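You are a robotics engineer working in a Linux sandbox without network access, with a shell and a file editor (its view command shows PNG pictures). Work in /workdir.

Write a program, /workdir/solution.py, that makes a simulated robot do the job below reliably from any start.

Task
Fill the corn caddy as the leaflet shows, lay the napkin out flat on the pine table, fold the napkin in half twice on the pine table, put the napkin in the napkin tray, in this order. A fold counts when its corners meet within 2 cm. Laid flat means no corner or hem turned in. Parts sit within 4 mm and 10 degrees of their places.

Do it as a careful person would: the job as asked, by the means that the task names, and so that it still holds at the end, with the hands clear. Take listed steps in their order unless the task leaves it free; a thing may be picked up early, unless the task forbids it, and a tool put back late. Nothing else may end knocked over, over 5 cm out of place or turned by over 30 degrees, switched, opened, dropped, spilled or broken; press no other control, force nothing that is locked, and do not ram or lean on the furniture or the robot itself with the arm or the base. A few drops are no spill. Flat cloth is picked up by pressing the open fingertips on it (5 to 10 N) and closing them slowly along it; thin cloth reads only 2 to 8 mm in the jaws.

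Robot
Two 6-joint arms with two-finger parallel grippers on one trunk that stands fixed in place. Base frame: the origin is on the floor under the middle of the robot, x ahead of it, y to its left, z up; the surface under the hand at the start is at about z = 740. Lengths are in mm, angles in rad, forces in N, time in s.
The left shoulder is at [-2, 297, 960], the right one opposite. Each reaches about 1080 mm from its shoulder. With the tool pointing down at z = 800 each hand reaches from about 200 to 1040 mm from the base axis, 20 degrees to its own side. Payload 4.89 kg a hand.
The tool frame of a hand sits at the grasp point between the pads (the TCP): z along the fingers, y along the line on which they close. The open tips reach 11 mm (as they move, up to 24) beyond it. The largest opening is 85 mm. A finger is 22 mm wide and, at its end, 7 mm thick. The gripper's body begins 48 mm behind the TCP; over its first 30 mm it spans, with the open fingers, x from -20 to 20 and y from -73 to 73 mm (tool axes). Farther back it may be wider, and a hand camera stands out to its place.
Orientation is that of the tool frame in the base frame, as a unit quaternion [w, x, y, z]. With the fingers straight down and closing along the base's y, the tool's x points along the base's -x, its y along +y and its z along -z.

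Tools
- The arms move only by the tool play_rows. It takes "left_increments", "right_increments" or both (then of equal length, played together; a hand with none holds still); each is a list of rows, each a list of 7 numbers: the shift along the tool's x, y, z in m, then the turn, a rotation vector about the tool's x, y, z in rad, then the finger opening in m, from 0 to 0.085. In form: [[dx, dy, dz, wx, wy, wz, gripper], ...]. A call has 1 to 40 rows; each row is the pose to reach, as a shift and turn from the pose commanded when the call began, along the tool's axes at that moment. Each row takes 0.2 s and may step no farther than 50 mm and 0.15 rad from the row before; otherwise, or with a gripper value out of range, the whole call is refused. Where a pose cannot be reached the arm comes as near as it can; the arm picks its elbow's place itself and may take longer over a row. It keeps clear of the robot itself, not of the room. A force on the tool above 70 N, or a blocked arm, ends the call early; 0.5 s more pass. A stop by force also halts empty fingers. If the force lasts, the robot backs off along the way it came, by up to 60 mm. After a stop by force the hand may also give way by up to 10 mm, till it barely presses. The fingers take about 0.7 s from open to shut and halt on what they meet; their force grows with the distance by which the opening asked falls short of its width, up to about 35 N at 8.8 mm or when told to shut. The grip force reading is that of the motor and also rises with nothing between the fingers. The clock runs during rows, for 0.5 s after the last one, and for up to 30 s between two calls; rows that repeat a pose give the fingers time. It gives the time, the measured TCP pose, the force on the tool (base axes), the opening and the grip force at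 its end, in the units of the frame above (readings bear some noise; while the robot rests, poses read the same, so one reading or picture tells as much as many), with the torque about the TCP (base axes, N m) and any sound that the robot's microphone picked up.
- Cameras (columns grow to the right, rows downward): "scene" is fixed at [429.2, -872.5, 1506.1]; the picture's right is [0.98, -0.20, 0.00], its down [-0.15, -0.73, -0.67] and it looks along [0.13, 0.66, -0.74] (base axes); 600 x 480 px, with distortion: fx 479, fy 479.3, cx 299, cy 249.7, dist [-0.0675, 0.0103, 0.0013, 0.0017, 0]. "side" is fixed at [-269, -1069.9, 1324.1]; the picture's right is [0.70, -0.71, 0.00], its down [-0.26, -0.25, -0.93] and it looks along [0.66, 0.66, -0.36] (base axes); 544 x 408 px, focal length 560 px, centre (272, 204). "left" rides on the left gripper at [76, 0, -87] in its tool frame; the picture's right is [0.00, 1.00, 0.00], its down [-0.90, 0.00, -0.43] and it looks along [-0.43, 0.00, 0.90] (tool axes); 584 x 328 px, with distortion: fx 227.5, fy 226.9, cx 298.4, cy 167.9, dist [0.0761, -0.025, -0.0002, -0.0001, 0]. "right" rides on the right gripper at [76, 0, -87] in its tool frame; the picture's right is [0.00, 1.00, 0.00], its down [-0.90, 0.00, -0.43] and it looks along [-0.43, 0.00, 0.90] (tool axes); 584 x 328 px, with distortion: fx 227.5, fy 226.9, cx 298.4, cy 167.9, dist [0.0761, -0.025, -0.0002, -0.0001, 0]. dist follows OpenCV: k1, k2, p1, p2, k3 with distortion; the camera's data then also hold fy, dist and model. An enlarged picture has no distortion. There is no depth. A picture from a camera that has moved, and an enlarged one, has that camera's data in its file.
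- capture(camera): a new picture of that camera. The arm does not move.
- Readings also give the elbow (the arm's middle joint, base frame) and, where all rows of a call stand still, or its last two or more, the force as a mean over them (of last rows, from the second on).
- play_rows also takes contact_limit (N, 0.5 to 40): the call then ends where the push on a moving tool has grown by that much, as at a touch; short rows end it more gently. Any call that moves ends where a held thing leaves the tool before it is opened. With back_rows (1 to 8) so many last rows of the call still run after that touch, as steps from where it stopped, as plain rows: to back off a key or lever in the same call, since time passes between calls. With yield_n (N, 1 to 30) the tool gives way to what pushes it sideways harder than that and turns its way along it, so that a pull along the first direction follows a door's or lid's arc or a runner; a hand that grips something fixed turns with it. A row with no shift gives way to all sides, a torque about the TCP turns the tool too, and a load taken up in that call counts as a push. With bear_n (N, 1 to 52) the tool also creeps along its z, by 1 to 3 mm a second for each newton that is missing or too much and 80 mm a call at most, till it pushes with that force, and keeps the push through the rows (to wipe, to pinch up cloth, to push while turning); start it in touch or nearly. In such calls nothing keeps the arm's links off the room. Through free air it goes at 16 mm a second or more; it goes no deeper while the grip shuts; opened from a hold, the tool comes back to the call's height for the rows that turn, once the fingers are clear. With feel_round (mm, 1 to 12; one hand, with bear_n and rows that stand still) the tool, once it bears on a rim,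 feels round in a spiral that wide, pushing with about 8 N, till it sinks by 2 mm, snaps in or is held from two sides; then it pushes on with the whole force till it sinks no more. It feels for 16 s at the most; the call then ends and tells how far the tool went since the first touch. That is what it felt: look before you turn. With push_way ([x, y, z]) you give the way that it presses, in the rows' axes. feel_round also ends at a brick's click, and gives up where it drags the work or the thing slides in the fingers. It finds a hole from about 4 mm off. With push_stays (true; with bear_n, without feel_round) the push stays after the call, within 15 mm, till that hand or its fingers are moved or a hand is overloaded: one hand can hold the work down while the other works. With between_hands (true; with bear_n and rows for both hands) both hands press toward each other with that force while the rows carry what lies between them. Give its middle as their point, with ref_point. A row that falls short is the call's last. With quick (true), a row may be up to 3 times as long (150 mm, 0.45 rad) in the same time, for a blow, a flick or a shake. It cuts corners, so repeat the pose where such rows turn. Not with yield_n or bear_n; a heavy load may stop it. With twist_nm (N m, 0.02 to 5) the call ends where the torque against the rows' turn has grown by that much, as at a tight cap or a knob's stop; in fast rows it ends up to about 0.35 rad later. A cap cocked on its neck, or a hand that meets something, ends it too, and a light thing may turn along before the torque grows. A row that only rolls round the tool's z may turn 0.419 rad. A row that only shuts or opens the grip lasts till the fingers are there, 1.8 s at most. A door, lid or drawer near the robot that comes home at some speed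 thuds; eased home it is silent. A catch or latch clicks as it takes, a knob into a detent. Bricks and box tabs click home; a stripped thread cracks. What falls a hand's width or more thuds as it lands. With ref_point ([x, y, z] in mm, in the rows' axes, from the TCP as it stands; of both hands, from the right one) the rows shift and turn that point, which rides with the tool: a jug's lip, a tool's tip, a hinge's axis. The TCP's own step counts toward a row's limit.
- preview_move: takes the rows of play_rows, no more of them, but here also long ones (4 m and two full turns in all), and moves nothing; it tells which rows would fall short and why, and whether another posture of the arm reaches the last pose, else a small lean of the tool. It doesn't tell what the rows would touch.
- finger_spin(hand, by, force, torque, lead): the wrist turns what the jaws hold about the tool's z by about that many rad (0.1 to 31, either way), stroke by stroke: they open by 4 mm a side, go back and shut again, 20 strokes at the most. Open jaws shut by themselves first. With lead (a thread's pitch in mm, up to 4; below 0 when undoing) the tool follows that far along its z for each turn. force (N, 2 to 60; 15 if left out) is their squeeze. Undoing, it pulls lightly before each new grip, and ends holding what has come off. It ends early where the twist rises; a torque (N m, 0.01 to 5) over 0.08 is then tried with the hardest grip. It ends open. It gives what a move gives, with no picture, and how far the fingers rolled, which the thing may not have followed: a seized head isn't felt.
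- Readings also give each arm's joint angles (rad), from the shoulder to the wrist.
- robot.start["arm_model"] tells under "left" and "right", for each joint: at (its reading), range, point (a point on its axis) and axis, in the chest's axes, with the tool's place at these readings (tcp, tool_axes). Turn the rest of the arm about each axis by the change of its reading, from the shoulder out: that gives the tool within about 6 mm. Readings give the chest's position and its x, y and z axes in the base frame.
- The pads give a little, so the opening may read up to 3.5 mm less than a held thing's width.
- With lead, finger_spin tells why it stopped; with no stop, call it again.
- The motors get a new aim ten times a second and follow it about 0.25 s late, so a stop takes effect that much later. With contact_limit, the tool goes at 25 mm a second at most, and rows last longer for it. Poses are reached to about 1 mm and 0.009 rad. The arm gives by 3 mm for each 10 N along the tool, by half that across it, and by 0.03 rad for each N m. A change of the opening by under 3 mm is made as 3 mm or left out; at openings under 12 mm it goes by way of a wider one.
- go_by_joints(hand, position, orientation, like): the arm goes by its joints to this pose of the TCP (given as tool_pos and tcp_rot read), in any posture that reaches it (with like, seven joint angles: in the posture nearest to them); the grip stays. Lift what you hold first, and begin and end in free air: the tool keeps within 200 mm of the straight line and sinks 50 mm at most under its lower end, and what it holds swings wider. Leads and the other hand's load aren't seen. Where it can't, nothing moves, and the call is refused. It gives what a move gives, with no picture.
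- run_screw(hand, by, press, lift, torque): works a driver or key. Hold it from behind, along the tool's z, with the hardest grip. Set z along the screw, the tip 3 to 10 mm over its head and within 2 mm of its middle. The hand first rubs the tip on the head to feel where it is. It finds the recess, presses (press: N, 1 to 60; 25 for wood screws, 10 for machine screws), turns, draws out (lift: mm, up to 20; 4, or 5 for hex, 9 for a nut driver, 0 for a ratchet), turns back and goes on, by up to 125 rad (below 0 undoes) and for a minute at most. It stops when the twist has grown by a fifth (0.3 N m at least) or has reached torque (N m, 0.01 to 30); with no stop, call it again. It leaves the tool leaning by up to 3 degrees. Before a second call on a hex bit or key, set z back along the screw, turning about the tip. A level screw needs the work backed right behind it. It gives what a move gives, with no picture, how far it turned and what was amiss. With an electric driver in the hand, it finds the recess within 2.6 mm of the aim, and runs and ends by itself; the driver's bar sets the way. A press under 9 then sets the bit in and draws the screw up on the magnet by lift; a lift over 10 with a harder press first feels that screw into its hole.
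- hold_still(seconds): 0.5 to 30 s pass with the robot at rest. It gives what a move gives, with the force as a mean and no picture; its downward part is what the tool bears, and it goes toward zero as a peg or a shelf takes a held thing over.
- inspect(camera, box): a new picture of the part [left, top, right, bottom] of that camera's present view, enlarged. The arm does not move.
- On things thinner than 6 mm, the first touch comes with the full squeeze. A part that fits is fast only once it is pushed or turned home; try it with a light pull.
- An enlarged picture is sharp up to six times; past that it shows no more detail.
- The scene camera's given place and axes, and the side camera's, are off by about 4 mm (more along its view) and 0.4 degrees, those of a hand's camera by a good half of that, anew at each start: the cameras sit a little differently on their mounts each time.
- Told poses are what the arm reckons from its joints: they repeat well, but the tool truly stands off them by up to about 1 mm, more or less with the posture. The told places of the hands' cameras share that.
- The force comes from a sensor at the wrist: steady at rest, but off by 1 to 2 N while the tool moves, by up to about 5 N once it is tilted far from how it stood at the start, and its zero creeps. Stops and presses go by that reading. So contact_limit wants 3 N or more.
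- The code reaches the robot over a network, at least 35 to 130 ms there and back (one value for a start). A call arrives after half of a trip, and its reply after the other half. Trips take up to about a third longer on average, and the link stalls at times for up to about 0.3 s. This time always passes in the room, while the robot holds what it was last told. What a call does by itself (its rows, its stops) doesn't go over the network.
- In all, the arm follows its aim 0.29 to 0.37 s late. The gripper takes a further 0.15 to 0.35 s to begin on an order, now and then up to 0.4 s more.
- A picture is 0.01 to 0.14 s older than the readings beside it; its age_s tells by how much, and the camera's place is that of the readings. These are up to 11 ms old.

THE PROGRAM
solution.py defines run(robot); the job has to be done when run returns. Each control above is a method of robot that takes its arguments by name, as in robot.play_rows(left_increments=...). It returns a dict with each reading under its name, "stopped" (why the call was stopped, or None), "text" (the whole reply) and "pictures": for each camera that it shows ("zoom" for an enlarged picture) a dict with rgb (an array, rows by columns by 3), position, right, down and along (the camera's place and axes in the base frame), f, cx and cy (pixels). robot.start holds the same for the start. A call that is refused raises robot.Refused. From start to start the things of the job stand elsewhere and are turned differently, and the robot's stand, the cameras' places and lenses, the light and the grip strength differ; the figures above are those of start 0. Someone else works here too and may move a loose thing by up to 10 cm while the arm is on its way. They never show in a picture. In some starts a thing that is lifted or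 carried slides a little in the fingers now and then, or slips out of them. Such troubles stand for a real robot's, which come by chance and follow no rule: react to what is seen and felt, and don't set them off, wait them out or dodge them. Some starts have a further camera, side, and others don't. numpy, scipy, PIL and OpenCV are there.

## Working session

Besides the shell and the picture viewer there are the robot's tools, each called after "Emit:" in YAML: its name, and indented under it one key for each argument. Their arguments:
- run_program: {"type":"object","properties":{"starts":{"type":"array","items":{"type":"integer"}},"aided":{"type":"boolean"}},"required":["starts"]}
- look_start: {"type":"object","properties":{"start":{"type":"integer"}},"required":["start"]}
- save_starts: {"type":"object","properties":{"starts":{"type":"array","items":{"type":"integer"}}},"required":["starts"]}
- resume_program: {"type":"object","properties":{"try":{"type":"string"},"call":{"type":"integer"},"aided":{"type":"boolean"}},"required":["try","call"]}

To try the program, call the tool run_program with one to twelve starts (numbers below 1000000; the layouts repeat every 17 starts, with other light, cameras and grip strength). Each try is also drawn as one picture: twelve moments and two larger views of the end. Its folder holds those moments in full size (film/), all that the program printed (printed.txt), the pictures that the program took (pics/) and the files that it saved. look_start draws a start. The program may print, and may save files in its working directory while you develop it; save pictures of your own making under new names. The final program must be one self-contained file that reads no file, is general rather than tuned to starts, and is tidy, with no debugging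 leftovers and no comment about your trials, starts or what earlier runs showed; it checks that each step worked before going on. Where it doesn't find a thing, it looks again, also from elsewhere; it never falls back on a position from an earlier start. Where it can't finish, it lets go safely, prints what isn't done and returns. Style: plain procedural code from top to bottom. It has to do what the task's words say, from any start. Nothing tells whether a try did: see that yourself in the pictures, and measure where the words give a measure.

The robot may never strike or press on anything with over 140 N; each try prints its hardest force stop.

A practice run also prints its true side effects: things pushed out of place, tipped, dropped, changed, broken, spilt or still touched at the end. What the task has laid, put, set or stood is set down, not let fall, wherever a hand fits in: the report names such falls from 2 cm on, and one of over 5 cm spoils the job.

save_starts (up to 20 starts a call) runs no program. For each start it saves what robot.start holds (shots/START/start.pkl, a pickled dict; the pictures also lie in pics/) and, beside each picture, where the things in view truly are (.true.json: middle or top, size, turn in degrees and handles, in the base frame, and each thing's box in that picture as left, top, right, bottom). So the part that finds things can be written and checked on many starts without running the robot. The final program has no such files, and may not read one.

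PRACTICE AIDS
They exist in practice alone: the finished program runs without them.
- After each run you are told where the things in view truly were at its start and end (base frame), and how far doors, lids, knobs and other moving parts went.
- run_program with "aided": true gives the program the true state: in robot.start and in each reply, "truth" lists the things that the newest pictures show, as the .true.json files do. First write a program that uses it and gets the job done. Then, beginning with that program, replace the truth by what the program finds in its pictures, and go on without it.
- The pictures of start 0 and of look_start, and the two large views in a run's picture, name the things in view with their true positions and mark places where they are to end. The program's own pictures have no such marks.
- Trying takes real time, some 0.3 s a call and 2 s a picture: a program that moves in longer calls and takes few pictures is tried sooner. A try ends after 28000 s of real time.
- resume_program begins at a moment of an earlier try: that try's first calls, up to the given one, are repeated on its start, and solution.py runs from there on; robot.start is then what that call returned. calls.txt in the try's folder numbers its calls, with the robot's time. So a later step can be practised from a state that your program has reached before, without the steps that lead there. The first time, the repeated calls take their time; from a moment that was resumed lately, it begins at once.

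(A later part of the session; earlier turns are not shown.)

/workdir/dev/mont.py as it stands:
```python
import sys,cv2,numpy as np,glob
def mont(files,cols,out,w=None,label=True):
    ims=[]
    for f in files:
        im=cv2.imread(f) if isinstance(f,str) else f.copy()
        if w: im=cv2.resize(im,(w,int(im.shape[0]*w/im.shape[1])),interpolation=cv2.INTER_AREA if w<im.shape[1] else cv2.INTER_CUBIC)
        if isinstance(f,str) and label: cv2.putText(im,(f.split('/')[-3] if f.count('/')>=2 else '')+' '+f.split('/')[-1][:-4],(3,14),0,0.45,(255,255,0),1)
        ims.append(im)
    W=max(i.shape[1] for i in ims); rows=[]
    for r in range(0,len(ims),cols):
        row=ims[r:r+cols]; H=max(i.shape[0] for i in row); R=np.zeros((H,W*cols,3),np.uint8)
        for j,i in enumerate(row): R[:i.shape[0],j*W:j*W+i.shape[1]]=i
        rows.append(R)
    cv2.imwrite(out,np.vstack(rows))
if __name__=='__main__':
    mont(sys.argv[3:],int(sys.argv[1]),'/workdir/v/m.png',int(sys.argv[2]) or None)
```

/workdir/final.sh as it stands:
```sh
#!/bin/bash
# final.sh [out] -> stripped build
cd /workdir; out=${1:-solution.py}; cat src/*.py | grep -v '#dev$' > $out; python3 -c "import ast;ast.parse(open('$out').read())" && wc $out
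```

View /workdir/v/m.png

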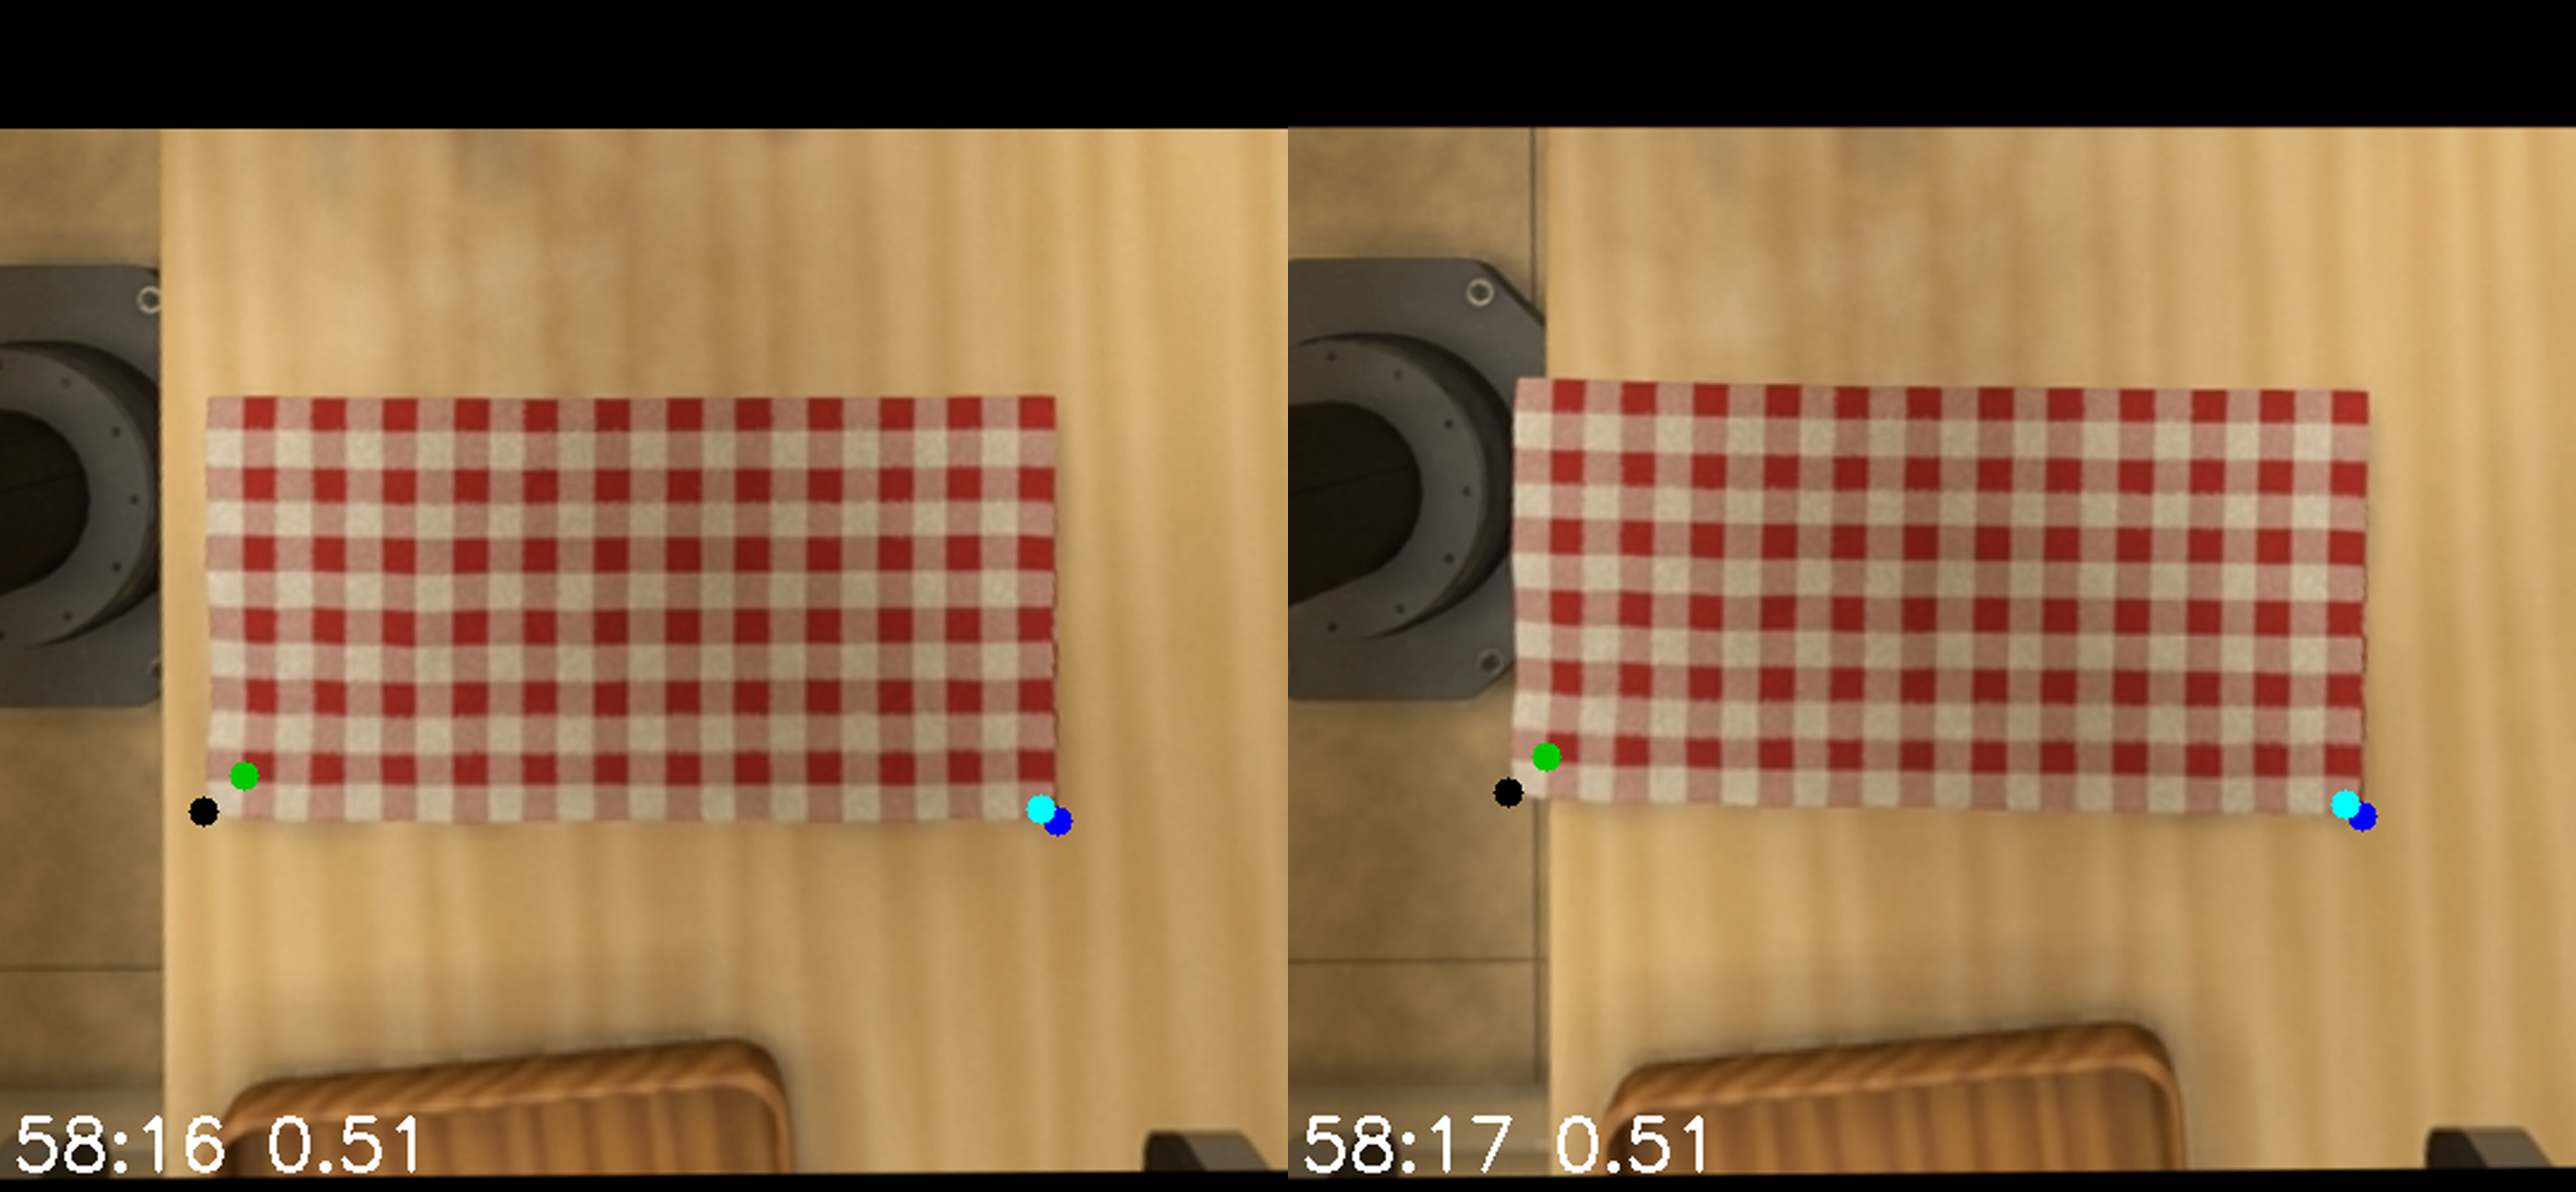

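```bash
cd /workdir && for a in "55 5=" "55 36=" "58 11="; do set -- $a; grep -A9 "VIEW $2" runs/060_start$1/log.txt | cut -c1-200; echo; done; grep -h -A3 "slope" runs/060_start*/log.txt | grep faces | cut -c1-150; ls runs/060_start55/*.jpg | tr '\n' ' '
```

```text
400.2 VIEW 5=0.49   H [[5,-3,0],[-12,7,1]] real 918
400.2 overhang [20. 14.]
402.8 slope 39
407.7 under [[425,38,742],[426,-105,742]] [85.2, 85.2] [[303,92,1],[298,95,1],[-58,88,2],[-46,81,1]] 929
411.5 faces [[396,38,771],[396,-106,772]] [1.2, 2.0] [[333,92,1],[328,94,1],[13,79,35],[0,76,14]] 957
416.0 LOST [[735,50,776],[739,-99,775]] [0.4, 2.0]
422.2 VIEW 6=0.26    real 1024
422.2 PASS False
422.2 FETCH left [719.  34.]
438.0 pinch [[719,34,801],[604,-315,1050]] [1.6, 85.2]

1160.8 VIEW 36=0.49   H [[-1,-2,-2],[3,-1,4]] real 3408
1160.8 overhang [16. 16.]
1162.7 slope 39
1166.6 under [[426,37,742],[426,-104,741]] [85.2, 85.2] [[298,92,8],[-51,83,4],[-54,84,0],[297,90,6]] 3416
1170.5 faces [[397,38,771],[397,-105,772]] [1.6, 1.6] [[323,87,8],[34,80,12],[-10,81,25],[321,84,6]] 3435
1170.5 LOST [[397,38,771],[397,-105,772]] [1.6, 1.6]
1177.5 VIEW 37=0.48   H [[-1,-3,-2],[56,-4,14]] real 3460
1177.5 ears False False -14.796898
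1177.5 gap [ 2. 19.] [20.  8.]
1179.1 VIEW 38=0.49   H [[-1,-3,-2],[56,-4,14]] real 3463

700.7 VIEW 11=0.49   H [[9,5,-1],[-4,2,3]] real 1833
700.7 overhang [17. 18.]
703.0 slope 39
707.5 under [[425,40,742],[426,-105,742]] [85.1, 84.8] [[306,83,1],[297,78,2],[-55,87,9],[-51,85,6]] 1840
711.2 faces [[397,40,771],[397,-106,772]] [1.7, 1.7] [[330,79,1],[322,73,2],[34,84,7],[-5,73,19]] 1851
711.2 LOST [[397,40,771],[397,-106,772]] [1.7, 1.7]
717.8 VIEW 12=0.49   H [[9,5,-1],[46,10,-4]] real 1867
720.0 VIEW 13=0.50   H [[9,5,-1],[46,10,-4]] real 1870
720.0 PASS (array([-0.1, -1. ]), True, False)
732.3 pinch 0 [[435,10,766],[724,-3,766]] [4.5, 1.1]

540.8 faces [[344,20,771],[344,-123,772]] [2.0, 1.5] [[324,84,7],[325,79,1],[-10,77,25],[-8,78,23]] 1457
411.5 faces [[396,38,771],[396,-106,772]] [1.2, 2.0] [[333,92,1],[328,94,1],[13,79,35],[0,76,14]] 957
1170.5 faces [[397,38,771],[397,-105,772]] [1.6, 1.6] [[323,87,8],[34,80,12],[-10,81,25],[321,84,6]] 3435
1337.3 faces [[397,40,771],[397,-105,771]] [2.0, 2.0] [[334,81,2],[-11,82,26],[-13,82,30],[328,89,6]] 4013
495.4 faces [[396,38,772],[396,-105,772]] [1.9, 1.9] [[-11,84,25],[324,77,3],[328,78,9],[-10,81,24]] 1211
711.2 faces [[397,40,771],[397,-106,772]] [1.7, 1.7] [[330,79,1],[322,73,2],[34,84,7],[-5,73,19]] 1851
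835.1 faces [[397,38,771],[396,-107,771]] [2.0, 2.0] [[331,96,1],[-4,70,17],[-15,80,32],[324,91,10]] 2235
492.6 faces [[294,53,772],[294,-90,771]] [2.0, 2.0] [[333,85,1],[-11,70,25],[-18,71,35],[325,88,2]] 1228
700.8 faces [[294,51,772],[294,-92,772]] [2.0, 2.0] [[-11,81,26],[323,83,4],[326,80,5],[-9,78,25]] 2021
557.1 faces [[253,-2,773],[253,-142,773]] [2.0, 2.0] [[330,77,1],[-4,85,18],[-8,83,25],[327,79,4]] 1597
553.2 faces [[254,16,773],[253,-126,773]] [2.0, 2.0] [[331,92,1],[-10,85,30],[-16,82,40],[323,94,3]] 1399
456.0 faces [[254,114,774],[252,-31,773]] [2.2, 2.2] [[327,95,1],[-12,83,31],[-10,81,30],[325,96,2]] 1108
464.1 faces [[346,37,772],[347,-105,771]] [1.8, 1.8] [[331,81,1],[326,82,1],[31,86,3],[-7,81,20]] 1093
670.3 faces [[346,38,771],[346,-106,772]] [2.1, 2.1] [[333,94,1],[331,91,2],[-8,86,22],[-9,86,24]] 1837
488.8 faces [[296,5,772],[297,-138,772]] [2.0, 2.0] [[-7,82,20],[320,94,3],[319,92,4],[-4,79,17]] 1246
runs/060_start55/p01_under.jpg runs/060_start55/p02_faces.jpg runs/060_start55/p03_under.jpg runs/060_start55/p04_faces.jpg runs/060_start55/p05_under.jpg runs/060_start55/p06_faces.jpg runs/060_start55/p07_under.jpg runs/060_start55/p08_faces.jpg runs/060_start55/p09_under.jpg runs/060_start55/p10_faces.jpg runs/060_start55/p11_under.jpg runs/060_start55/p12_faces.jpg runs/060_start55/p13_under.jpg runs/060_start55/p14_faces.jpg runs/060_start55/p15_under.jpg runs/060_start55/p16_faces.jpg runs/060_start55/p17_under.jpg runs/060_start55/p18_faces.jpg runs/060_start55/p19_under.jpg runs/060_start55/p20_faces.jpg runs/060_start55/p21_under.jpg runs/060_start55/p22_faces.jpg runs/060_start55/p23_under.jpg runs/060_start55/p24_faces.jpg runs/060_start55/p25_under.jpg runs/060_start55/p26_faces.jpg runs/060_start55/p27_stroke.jpg runs/060_start55/p28_under.jpg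 runs/060_start55/p29_faces.jpg runs/060_start55/p30_stroke.jpg runs/060_start55/p31_stroke.jpg runs/060_start55/p32_stroke.jpg runs/060_start55/p33_under.jpg runs/060_start55/p34_faces.jpg runs/060_start55/p35_under.jpg runs/060_start55/p36_faces.jpg runs/060_start55/p37_under.jpg runs/060_start55/p38_faces.jpg runs/060_start55/p39_under.jpg runs/060_start55/p40_faces.jpg runs/060_start55/p41_under.jpg runs/060_start55/p42_faces.jpg runs/060_start55/p43_under.jpg runs/060_start55/p44_faces.jpg 
```

```bash
cd /workdir && grep -c "^[0-9.]* under\|^[0-9.]* faces\|^[0-9.]* stroke" runs/060_start58/log.txt; grep -n "under\|faces" runs/060_start58/log.txt | cut -c1-60;  grep  " under\| faces" runs/060_start66/log.txt | cut -c1-60; python3 dev/mont.py 4 1400 runs/060_start55/p03* runs/060_start55/p04* runs/060_start55/p37* runs/060_start55/p38* runs/060_start58/p05* runs/060_start58/p06* runs/060_start66/p03* runs/060_start66/p04* runs/060_start55/p41* runs/060_start55/p42* runs/060_start56/p05* runs/060_start56/p06*
```

```text
12
175:590.9 under [[429,59,739],[431,-161,739]] [85.1, 85.1] [
176:594.6 faces [[399,59,773],[398,-162,773]] [1.7, 1.7] [[1
186:650.1 under [[430,102,739],[430,-204,738]] [84.8, 85.1] 
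187:653.8 faces [[398,101,773],[399,-204,773]] [1.7, 1.7] [[
200:707.5 under [[425,40,742],[426,-105,742]] [85.1, 84.8] [
201:711.2 faces [[397,40,771],[397,-106,772]] [1.7, 1.7] [[3
214:770.5 under [[430,106,738],[429,-208,738]] [85.1, 85.1] 
215:774.2 faces [[399,106,774],[399,-209,773]] [1.7, 1.7] [[
229:831.4 under [[425,38,742],[426,-107,742]] [84.8, 84.8] [
230:835.1 faces [[397,38,771],[396,-107,771]] [2.0, 2.0] [[3
237:859.3 under [[429,45,743],[430,-89,743]] [85.1, 85.1] [[
238:863.0 faces [[399,45,773],[399,-89,773]] [2.8, 3.1] [[15
393.2 under [[380,61,738],[379,-173,739]] [84.7, 84.7] [[-20
396.9 faces [[348,60,773],[349,-172,774]] [1.8, 1.8] [[7,-17
460.4 under [[375,37,742],[375,-105,742]] [84.7, 85.0] [[305
464.1 faces [[346,37,772],[347,-105,771]] [1.8, 1.8] [[331,8
584.2 under [[380,67,738],[379,-179,738]] [85.0, 85.0] [[138
588.0 faces [[349,67,773],[349,-179,773]] [1.8, 1.8] [[169,-
611.5 under [[379,97,738],[379,-206,739]] [85.0, 85.0] [[-53
615.2 faces [[349,97,773],[348,-207,774]] [1.8, 1.8] [[-15,-
666.6 under [[375,38,742],[376,-105,742]] [84.7, 85.0] [[303
670.3 faces [[346,38,771],[346,-106,772]] [2.1, 2.1] [[333,9
695.2 under [[379,47,744],[379,-86,743]] [85.0, 85.0] [[123,
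698.9 faces [[349,48,773],[348,-87,773]] [2.4, 2.8] [[150,-8
```

View /workdir/v/m.png

```text
read_image /workdir/v/m.png failed: ret.returncode=1, ret.stderr=b'convert: the picture is 5600x2349 pixels; each side may be at most 4096\n'
```

```bash
cd /workdir && python3 dev/mont.py 4 480 runs/060_start55/p03* runs/060_start55/p04* runs/060_start55/p37* runs/060_start55/p38* runs/060_start58/p05* runs/060_start58/p06* runs/060_start66/p03* runs/060_start66/p04* runs/060_start55/p41* runs/060_start55/p42* runs/060_start56/p05* runs/060_start56/p06*
```

```text
(no output)
```

View /workdir/v/m.png

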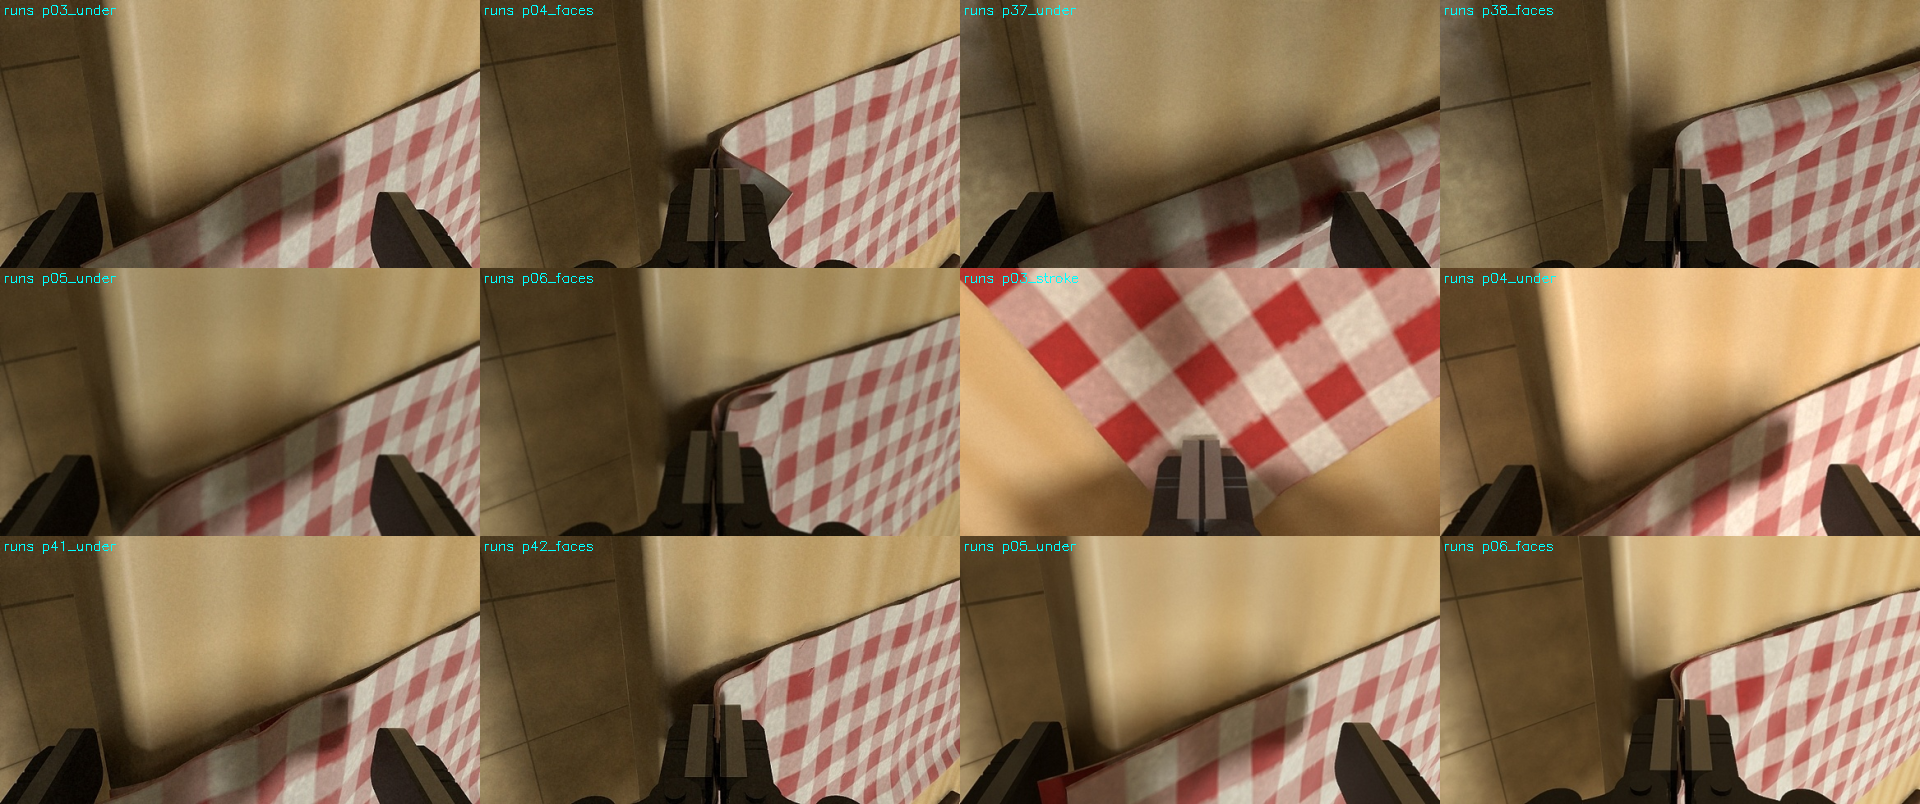

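```bash
cd /workdir && grep -h -B3 -A3 "stopped.*\(force\|70\)" runs/060_start64/log.txt runs/060_start65/log.txt | grep -v "contact" | cut -c1-260 | head -60; cat runs/060_start64/printed.txt; grep -n -i "force" runs/060_start64/calls.txt | grep -i stop | head
```

```text
51.1 held met 0.73 [ 0.2 -0.   1.3] turn 0.4 ERR [ 0.1 -0.3  0.9] tilt 0/0
52.7 held met 0.76 [-0.2 -0.2 -1.2] turn -0.4 ERR [-0.1 -1.2  2.1] tilt 0/0
52.7 caddy met 0.83 [0.6 0.2 0.1]
57.7 stopped play_rows stopped in row 4 (right hand): the force on the tool changed by as much as was asked; the commanded pose now lies on the row's line, as far along as the tool got
57.7 seat 0 yaw 0 short 0.0 [0.4, -0.3, 0.4]
57.7 held met 0.73 [-0.4 -0.2 -1.3] turn -0.9 ERR [-0.3 -0.8  1.3] tilt 1/0
64.9 examine salt met 0.72 0.72 mark 0.98 sunk 0.00 moved 2.3 ERR [-0.7 -0.8  3. ] tilt 0/0
--
83.4 held met 0.77 [ 0.2 -0.2  0.3] turn 0.2 ERR [ 0.5 -0.6  0.8] tilt 0/1
85.0 held met 0.77 [-0.1 -0.1  0.6] turn 0.2 ERR [-0.5 -1.   0.8] tilt 0/1
85.0 caddy met 0.75 [0.2 0.1 0.1]
89.6 stopped play_rows stopped in row 3 (right hand): the force on the tool changed by as much as was asked; the commanded pose now lies on the row's line, as far along as the tool got
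89.6 seat 1 yaw 0 short 1.1 [-0.6, 0.4, 0.1]
89.6 held met 0.77 [-0.2 -0.3 -0. ] turn -0.1 ERR [ 0.3 -0.8  1.1] tilt 0/0
96.9 examine chili met 0.75 0.76 mark 1.00 sunk 0.00 moved 2.0 ERR [-1.2 -1.   2.9] tilt 0/0
--
114.8 held met 0.82 [-0.8 -0.2  1.8] turn 0.3 ERR [ 0.1 -0.6  0.3] tilt 1/0
116.6 held met 0.80 [ 0.3 -0.2 -0.8] turn 0.0 ERR [ 0.  -0.1  1.3] tilt 0/0
116.6 caddy met 0.70 [ 0.2  0.4 -0.2]
121.4 stopped play_rows stopped in row 4 (right hand): the force on the tool changed by as much as was asked; the commanded pose now lies on the row's line, as far along as the tool got
121.4 seat 2 yaw 0 short 0.5 [-0.1, 0.3, 1.2]
121.4 held met 0.75 [ 0.8 -0.4 -0.9] turn 0.0 ERR [-0.7 -0.6  1.1] tilt 0/1
128.1 examine lavender met 0.74 0.74 mark 0.99 sunk 0.00 moved 2.3 ERR [-0.7 -0.5  2.8] tilt 0/0
--
199.0 sits 5 [195.5   5.2  12. ] tilt 89.6
199.0 grip holder ('move', np.float64(4.0), 34, 31.7)
206.9 shut 17.5 41.7 short -0.4
216.9 stopped play_rows stopped in row 6 (right hand): the force on the tool changed by as much as was asked; the commanded pose now lies on the row's line, as far along as the tool got
216.9 put down short 4.6
225.8 examine holder met 0.63 0.64 mark 0.98 sunk 0.00 moved 3.9 ERR [ 0.2 -0.8  0. ] tilt 89/90
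225.8 sits 5 [  31.1 -282.8   -2.1] tilt 89.0
225.8 grip holder ('move', np.float64(4.0), 75, 31.7)
235.2 shut 17.5 40.5 short -0.3
243.7 stopped play_rows stopped in row 6 (right hand): the force on the tool changed by as much as was asked; the commanded pose now lies on the row's line, as far along as the tool got
243.7 put down short 0.2
251.3 examine holder met 0.60 0.50 mark 1.00 sunk 0.00 moved 1.9 ERR [-0.5 -0.6  0.7] tilt 89/90
251.3 sits 5 [   7.5 -248.4   -1.4] tilt 89.1
--
266.0 held met 0.83 [-0.3 -0.3 -0.8] turn 1.5 ERR [-0.2  0.4  0.8] tilt 2/2
267.8 held met 0.81 [ 0.8 -0.1 -0.6] turn 1.5 ERR [-0.3  0.2  0.4] tilt 1/0
267.8 caddy met 0.71 [ 0.1 -0.2  0.2]
272.9 stopped play_rows stopped in row 5 (right hand): the force on the tool changed by as much as was asked; the commanded pose now lies on the row's line, as far along as the tool got
272.9 seat 5 yaw -90 short 0.2 [1.1, 1.4, 0.0]
272.9 held met 0.71 [ 0.9  0.4 -0.8] turn -0.0 ERR [-0.1  1.6 -0. ] tilt 1/0
280.9 examine holder met 0.72 0.74 mark 1.00 sunk 0.00 moved 1.1 ERR [-0.3 -0.3  1.8] tilt 1/0
--
286.2 sits 6 [248.8 -86.6   0.3] tilt 89.9
286.2 grip holder ('move', np.float64(5.8), -19, 31.7)
295.2 shut 17.5 40.5 short -0.5
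304.0 stopped play_rows stopped in row 6 (right hand): the force on the tool changed by as much as was asked; the commanded pose now lies on the row's line, as far along as the tool got
304.0 put down short 1.3
311.7 examine holder met 0.63 0.59 mark 1.00 sunk 0.00 moved 2.8 ERR [-0.3 -1.5  0.7] tilt 90/90
311.7 sits 6 [ 18.6 218.7  -1. ] tilt 89.6
--
325.5 held met 0.87 [ 0.2  0.6 -1.6] turn 0.2 ERR [-1.  -2.2  0.5] tilt 0/1
327.5 held met 0.86 [ 0.5  0.3 -0.8] turn 1.2 ERR [-0.9 -2.   0.2] tilt 1/0
327.5 caddy met 0.74 [0.  0.1 0. ]
332.8 stopped play_rows stopped in row 5 (right hand): the force on the tool changed by as much as was asked; the commanded pose now lies on the row's line, as far along as the tool got
332.8 seat 6 yaw 90 short 0.6 [-0.2, -0.2, 2.2]
332.8 held met 0.81 [ 1.  -0.  -1.1] turn -0.4 ERR [-0.4 -3.  -0.1] tilt 1/0
Done: the caddy is filled and the napkin lies folded in its tray.
```

```bash
cd /workdir && for s in 64 65; do grep -v "as much as was asked" runs/060_start$s/log.txt | grep -B3 -A2 "stopped" | cut -c1-280; echo ----; done | head -70
```

```text
418.0 VIEW 3=0.65    real 903
418.0 PASS (array([1. , 0.1]), False, False)
439.8 pinch 0 [[288,42,765],[306,-170,765]] [1.5, 0.0]
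448.7 stopped play_rows stopped in row 11 (right hand): the force on the tool passed its limit at 70 N (the readings are from after the stop); the commanded pose is now the measured one
449.7 pinch 1 [[288,42,766],[310,-166,766]] [1.5, 0.0]
461.9 stopped play_rows stopped in row 14 (right hand): the force on the tool passed its limit at 70 N (the readings are from after the stop); the commanded pose is now the measured one
462.9 pinch 2 [[288,43,769],[312,-162,766]] [1.5, 1.5]
477.4 VIEW 4=0.70    real 1169
----
223.1 grip holder ('move', np.float64(5.3), 18, 31.7)
231.6 shut 17.6 34.6 short -0.1
241.0 put down short 0.0
241.7 stopped play_rows stopped in row 1 (right hand): the force on the tool passed its limit at 70 N (the readings are from after the stop); the commanded pose is now the measured one
243.7 stopped play_rows stopped in row 4 (right hand): the held thing left the tool; the commanded pose is now the measured one
248.5 examine holder met 0.65 0.64 mark 1.00 sunk 0.00 moved 4.3 ERR [ 1.6 -1.2 -0.3] tilt 89/90
248.5 sits 6 [  43.9 -142.    -1.2] tilt 89.0
----
```

```bash
cd /workdir && ./final.sh && python3 dev/names.py solution.py; grep -n "log(\|dev_\|peek\|time\.\|#dev\|#real\|open(" solution.py; awk 'length>130' solution.py | wc -l; cp solution.py dev/final_a.py; df -h /workdir | tail -1
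```

```text
  2173  14663 106790 solution.py
unused []
448:    L = np.log(smooth(pic['rgb'], 0.6) + 6)
475:    L = np.log(smooth(pic['rgb'], 0.6) + 14)
756:        light = smooth(np.log(rgb.mean(2) + 6), 2)
1183:    L = np.log(smooth(rgb, 1.2) + 4)
1217:            'light': np.log(smooth(rgb[..., 0], 0.6) + 4), 'tint': tint / level}
0
/dev/vda        252G  8.2G   73G  11% /
```

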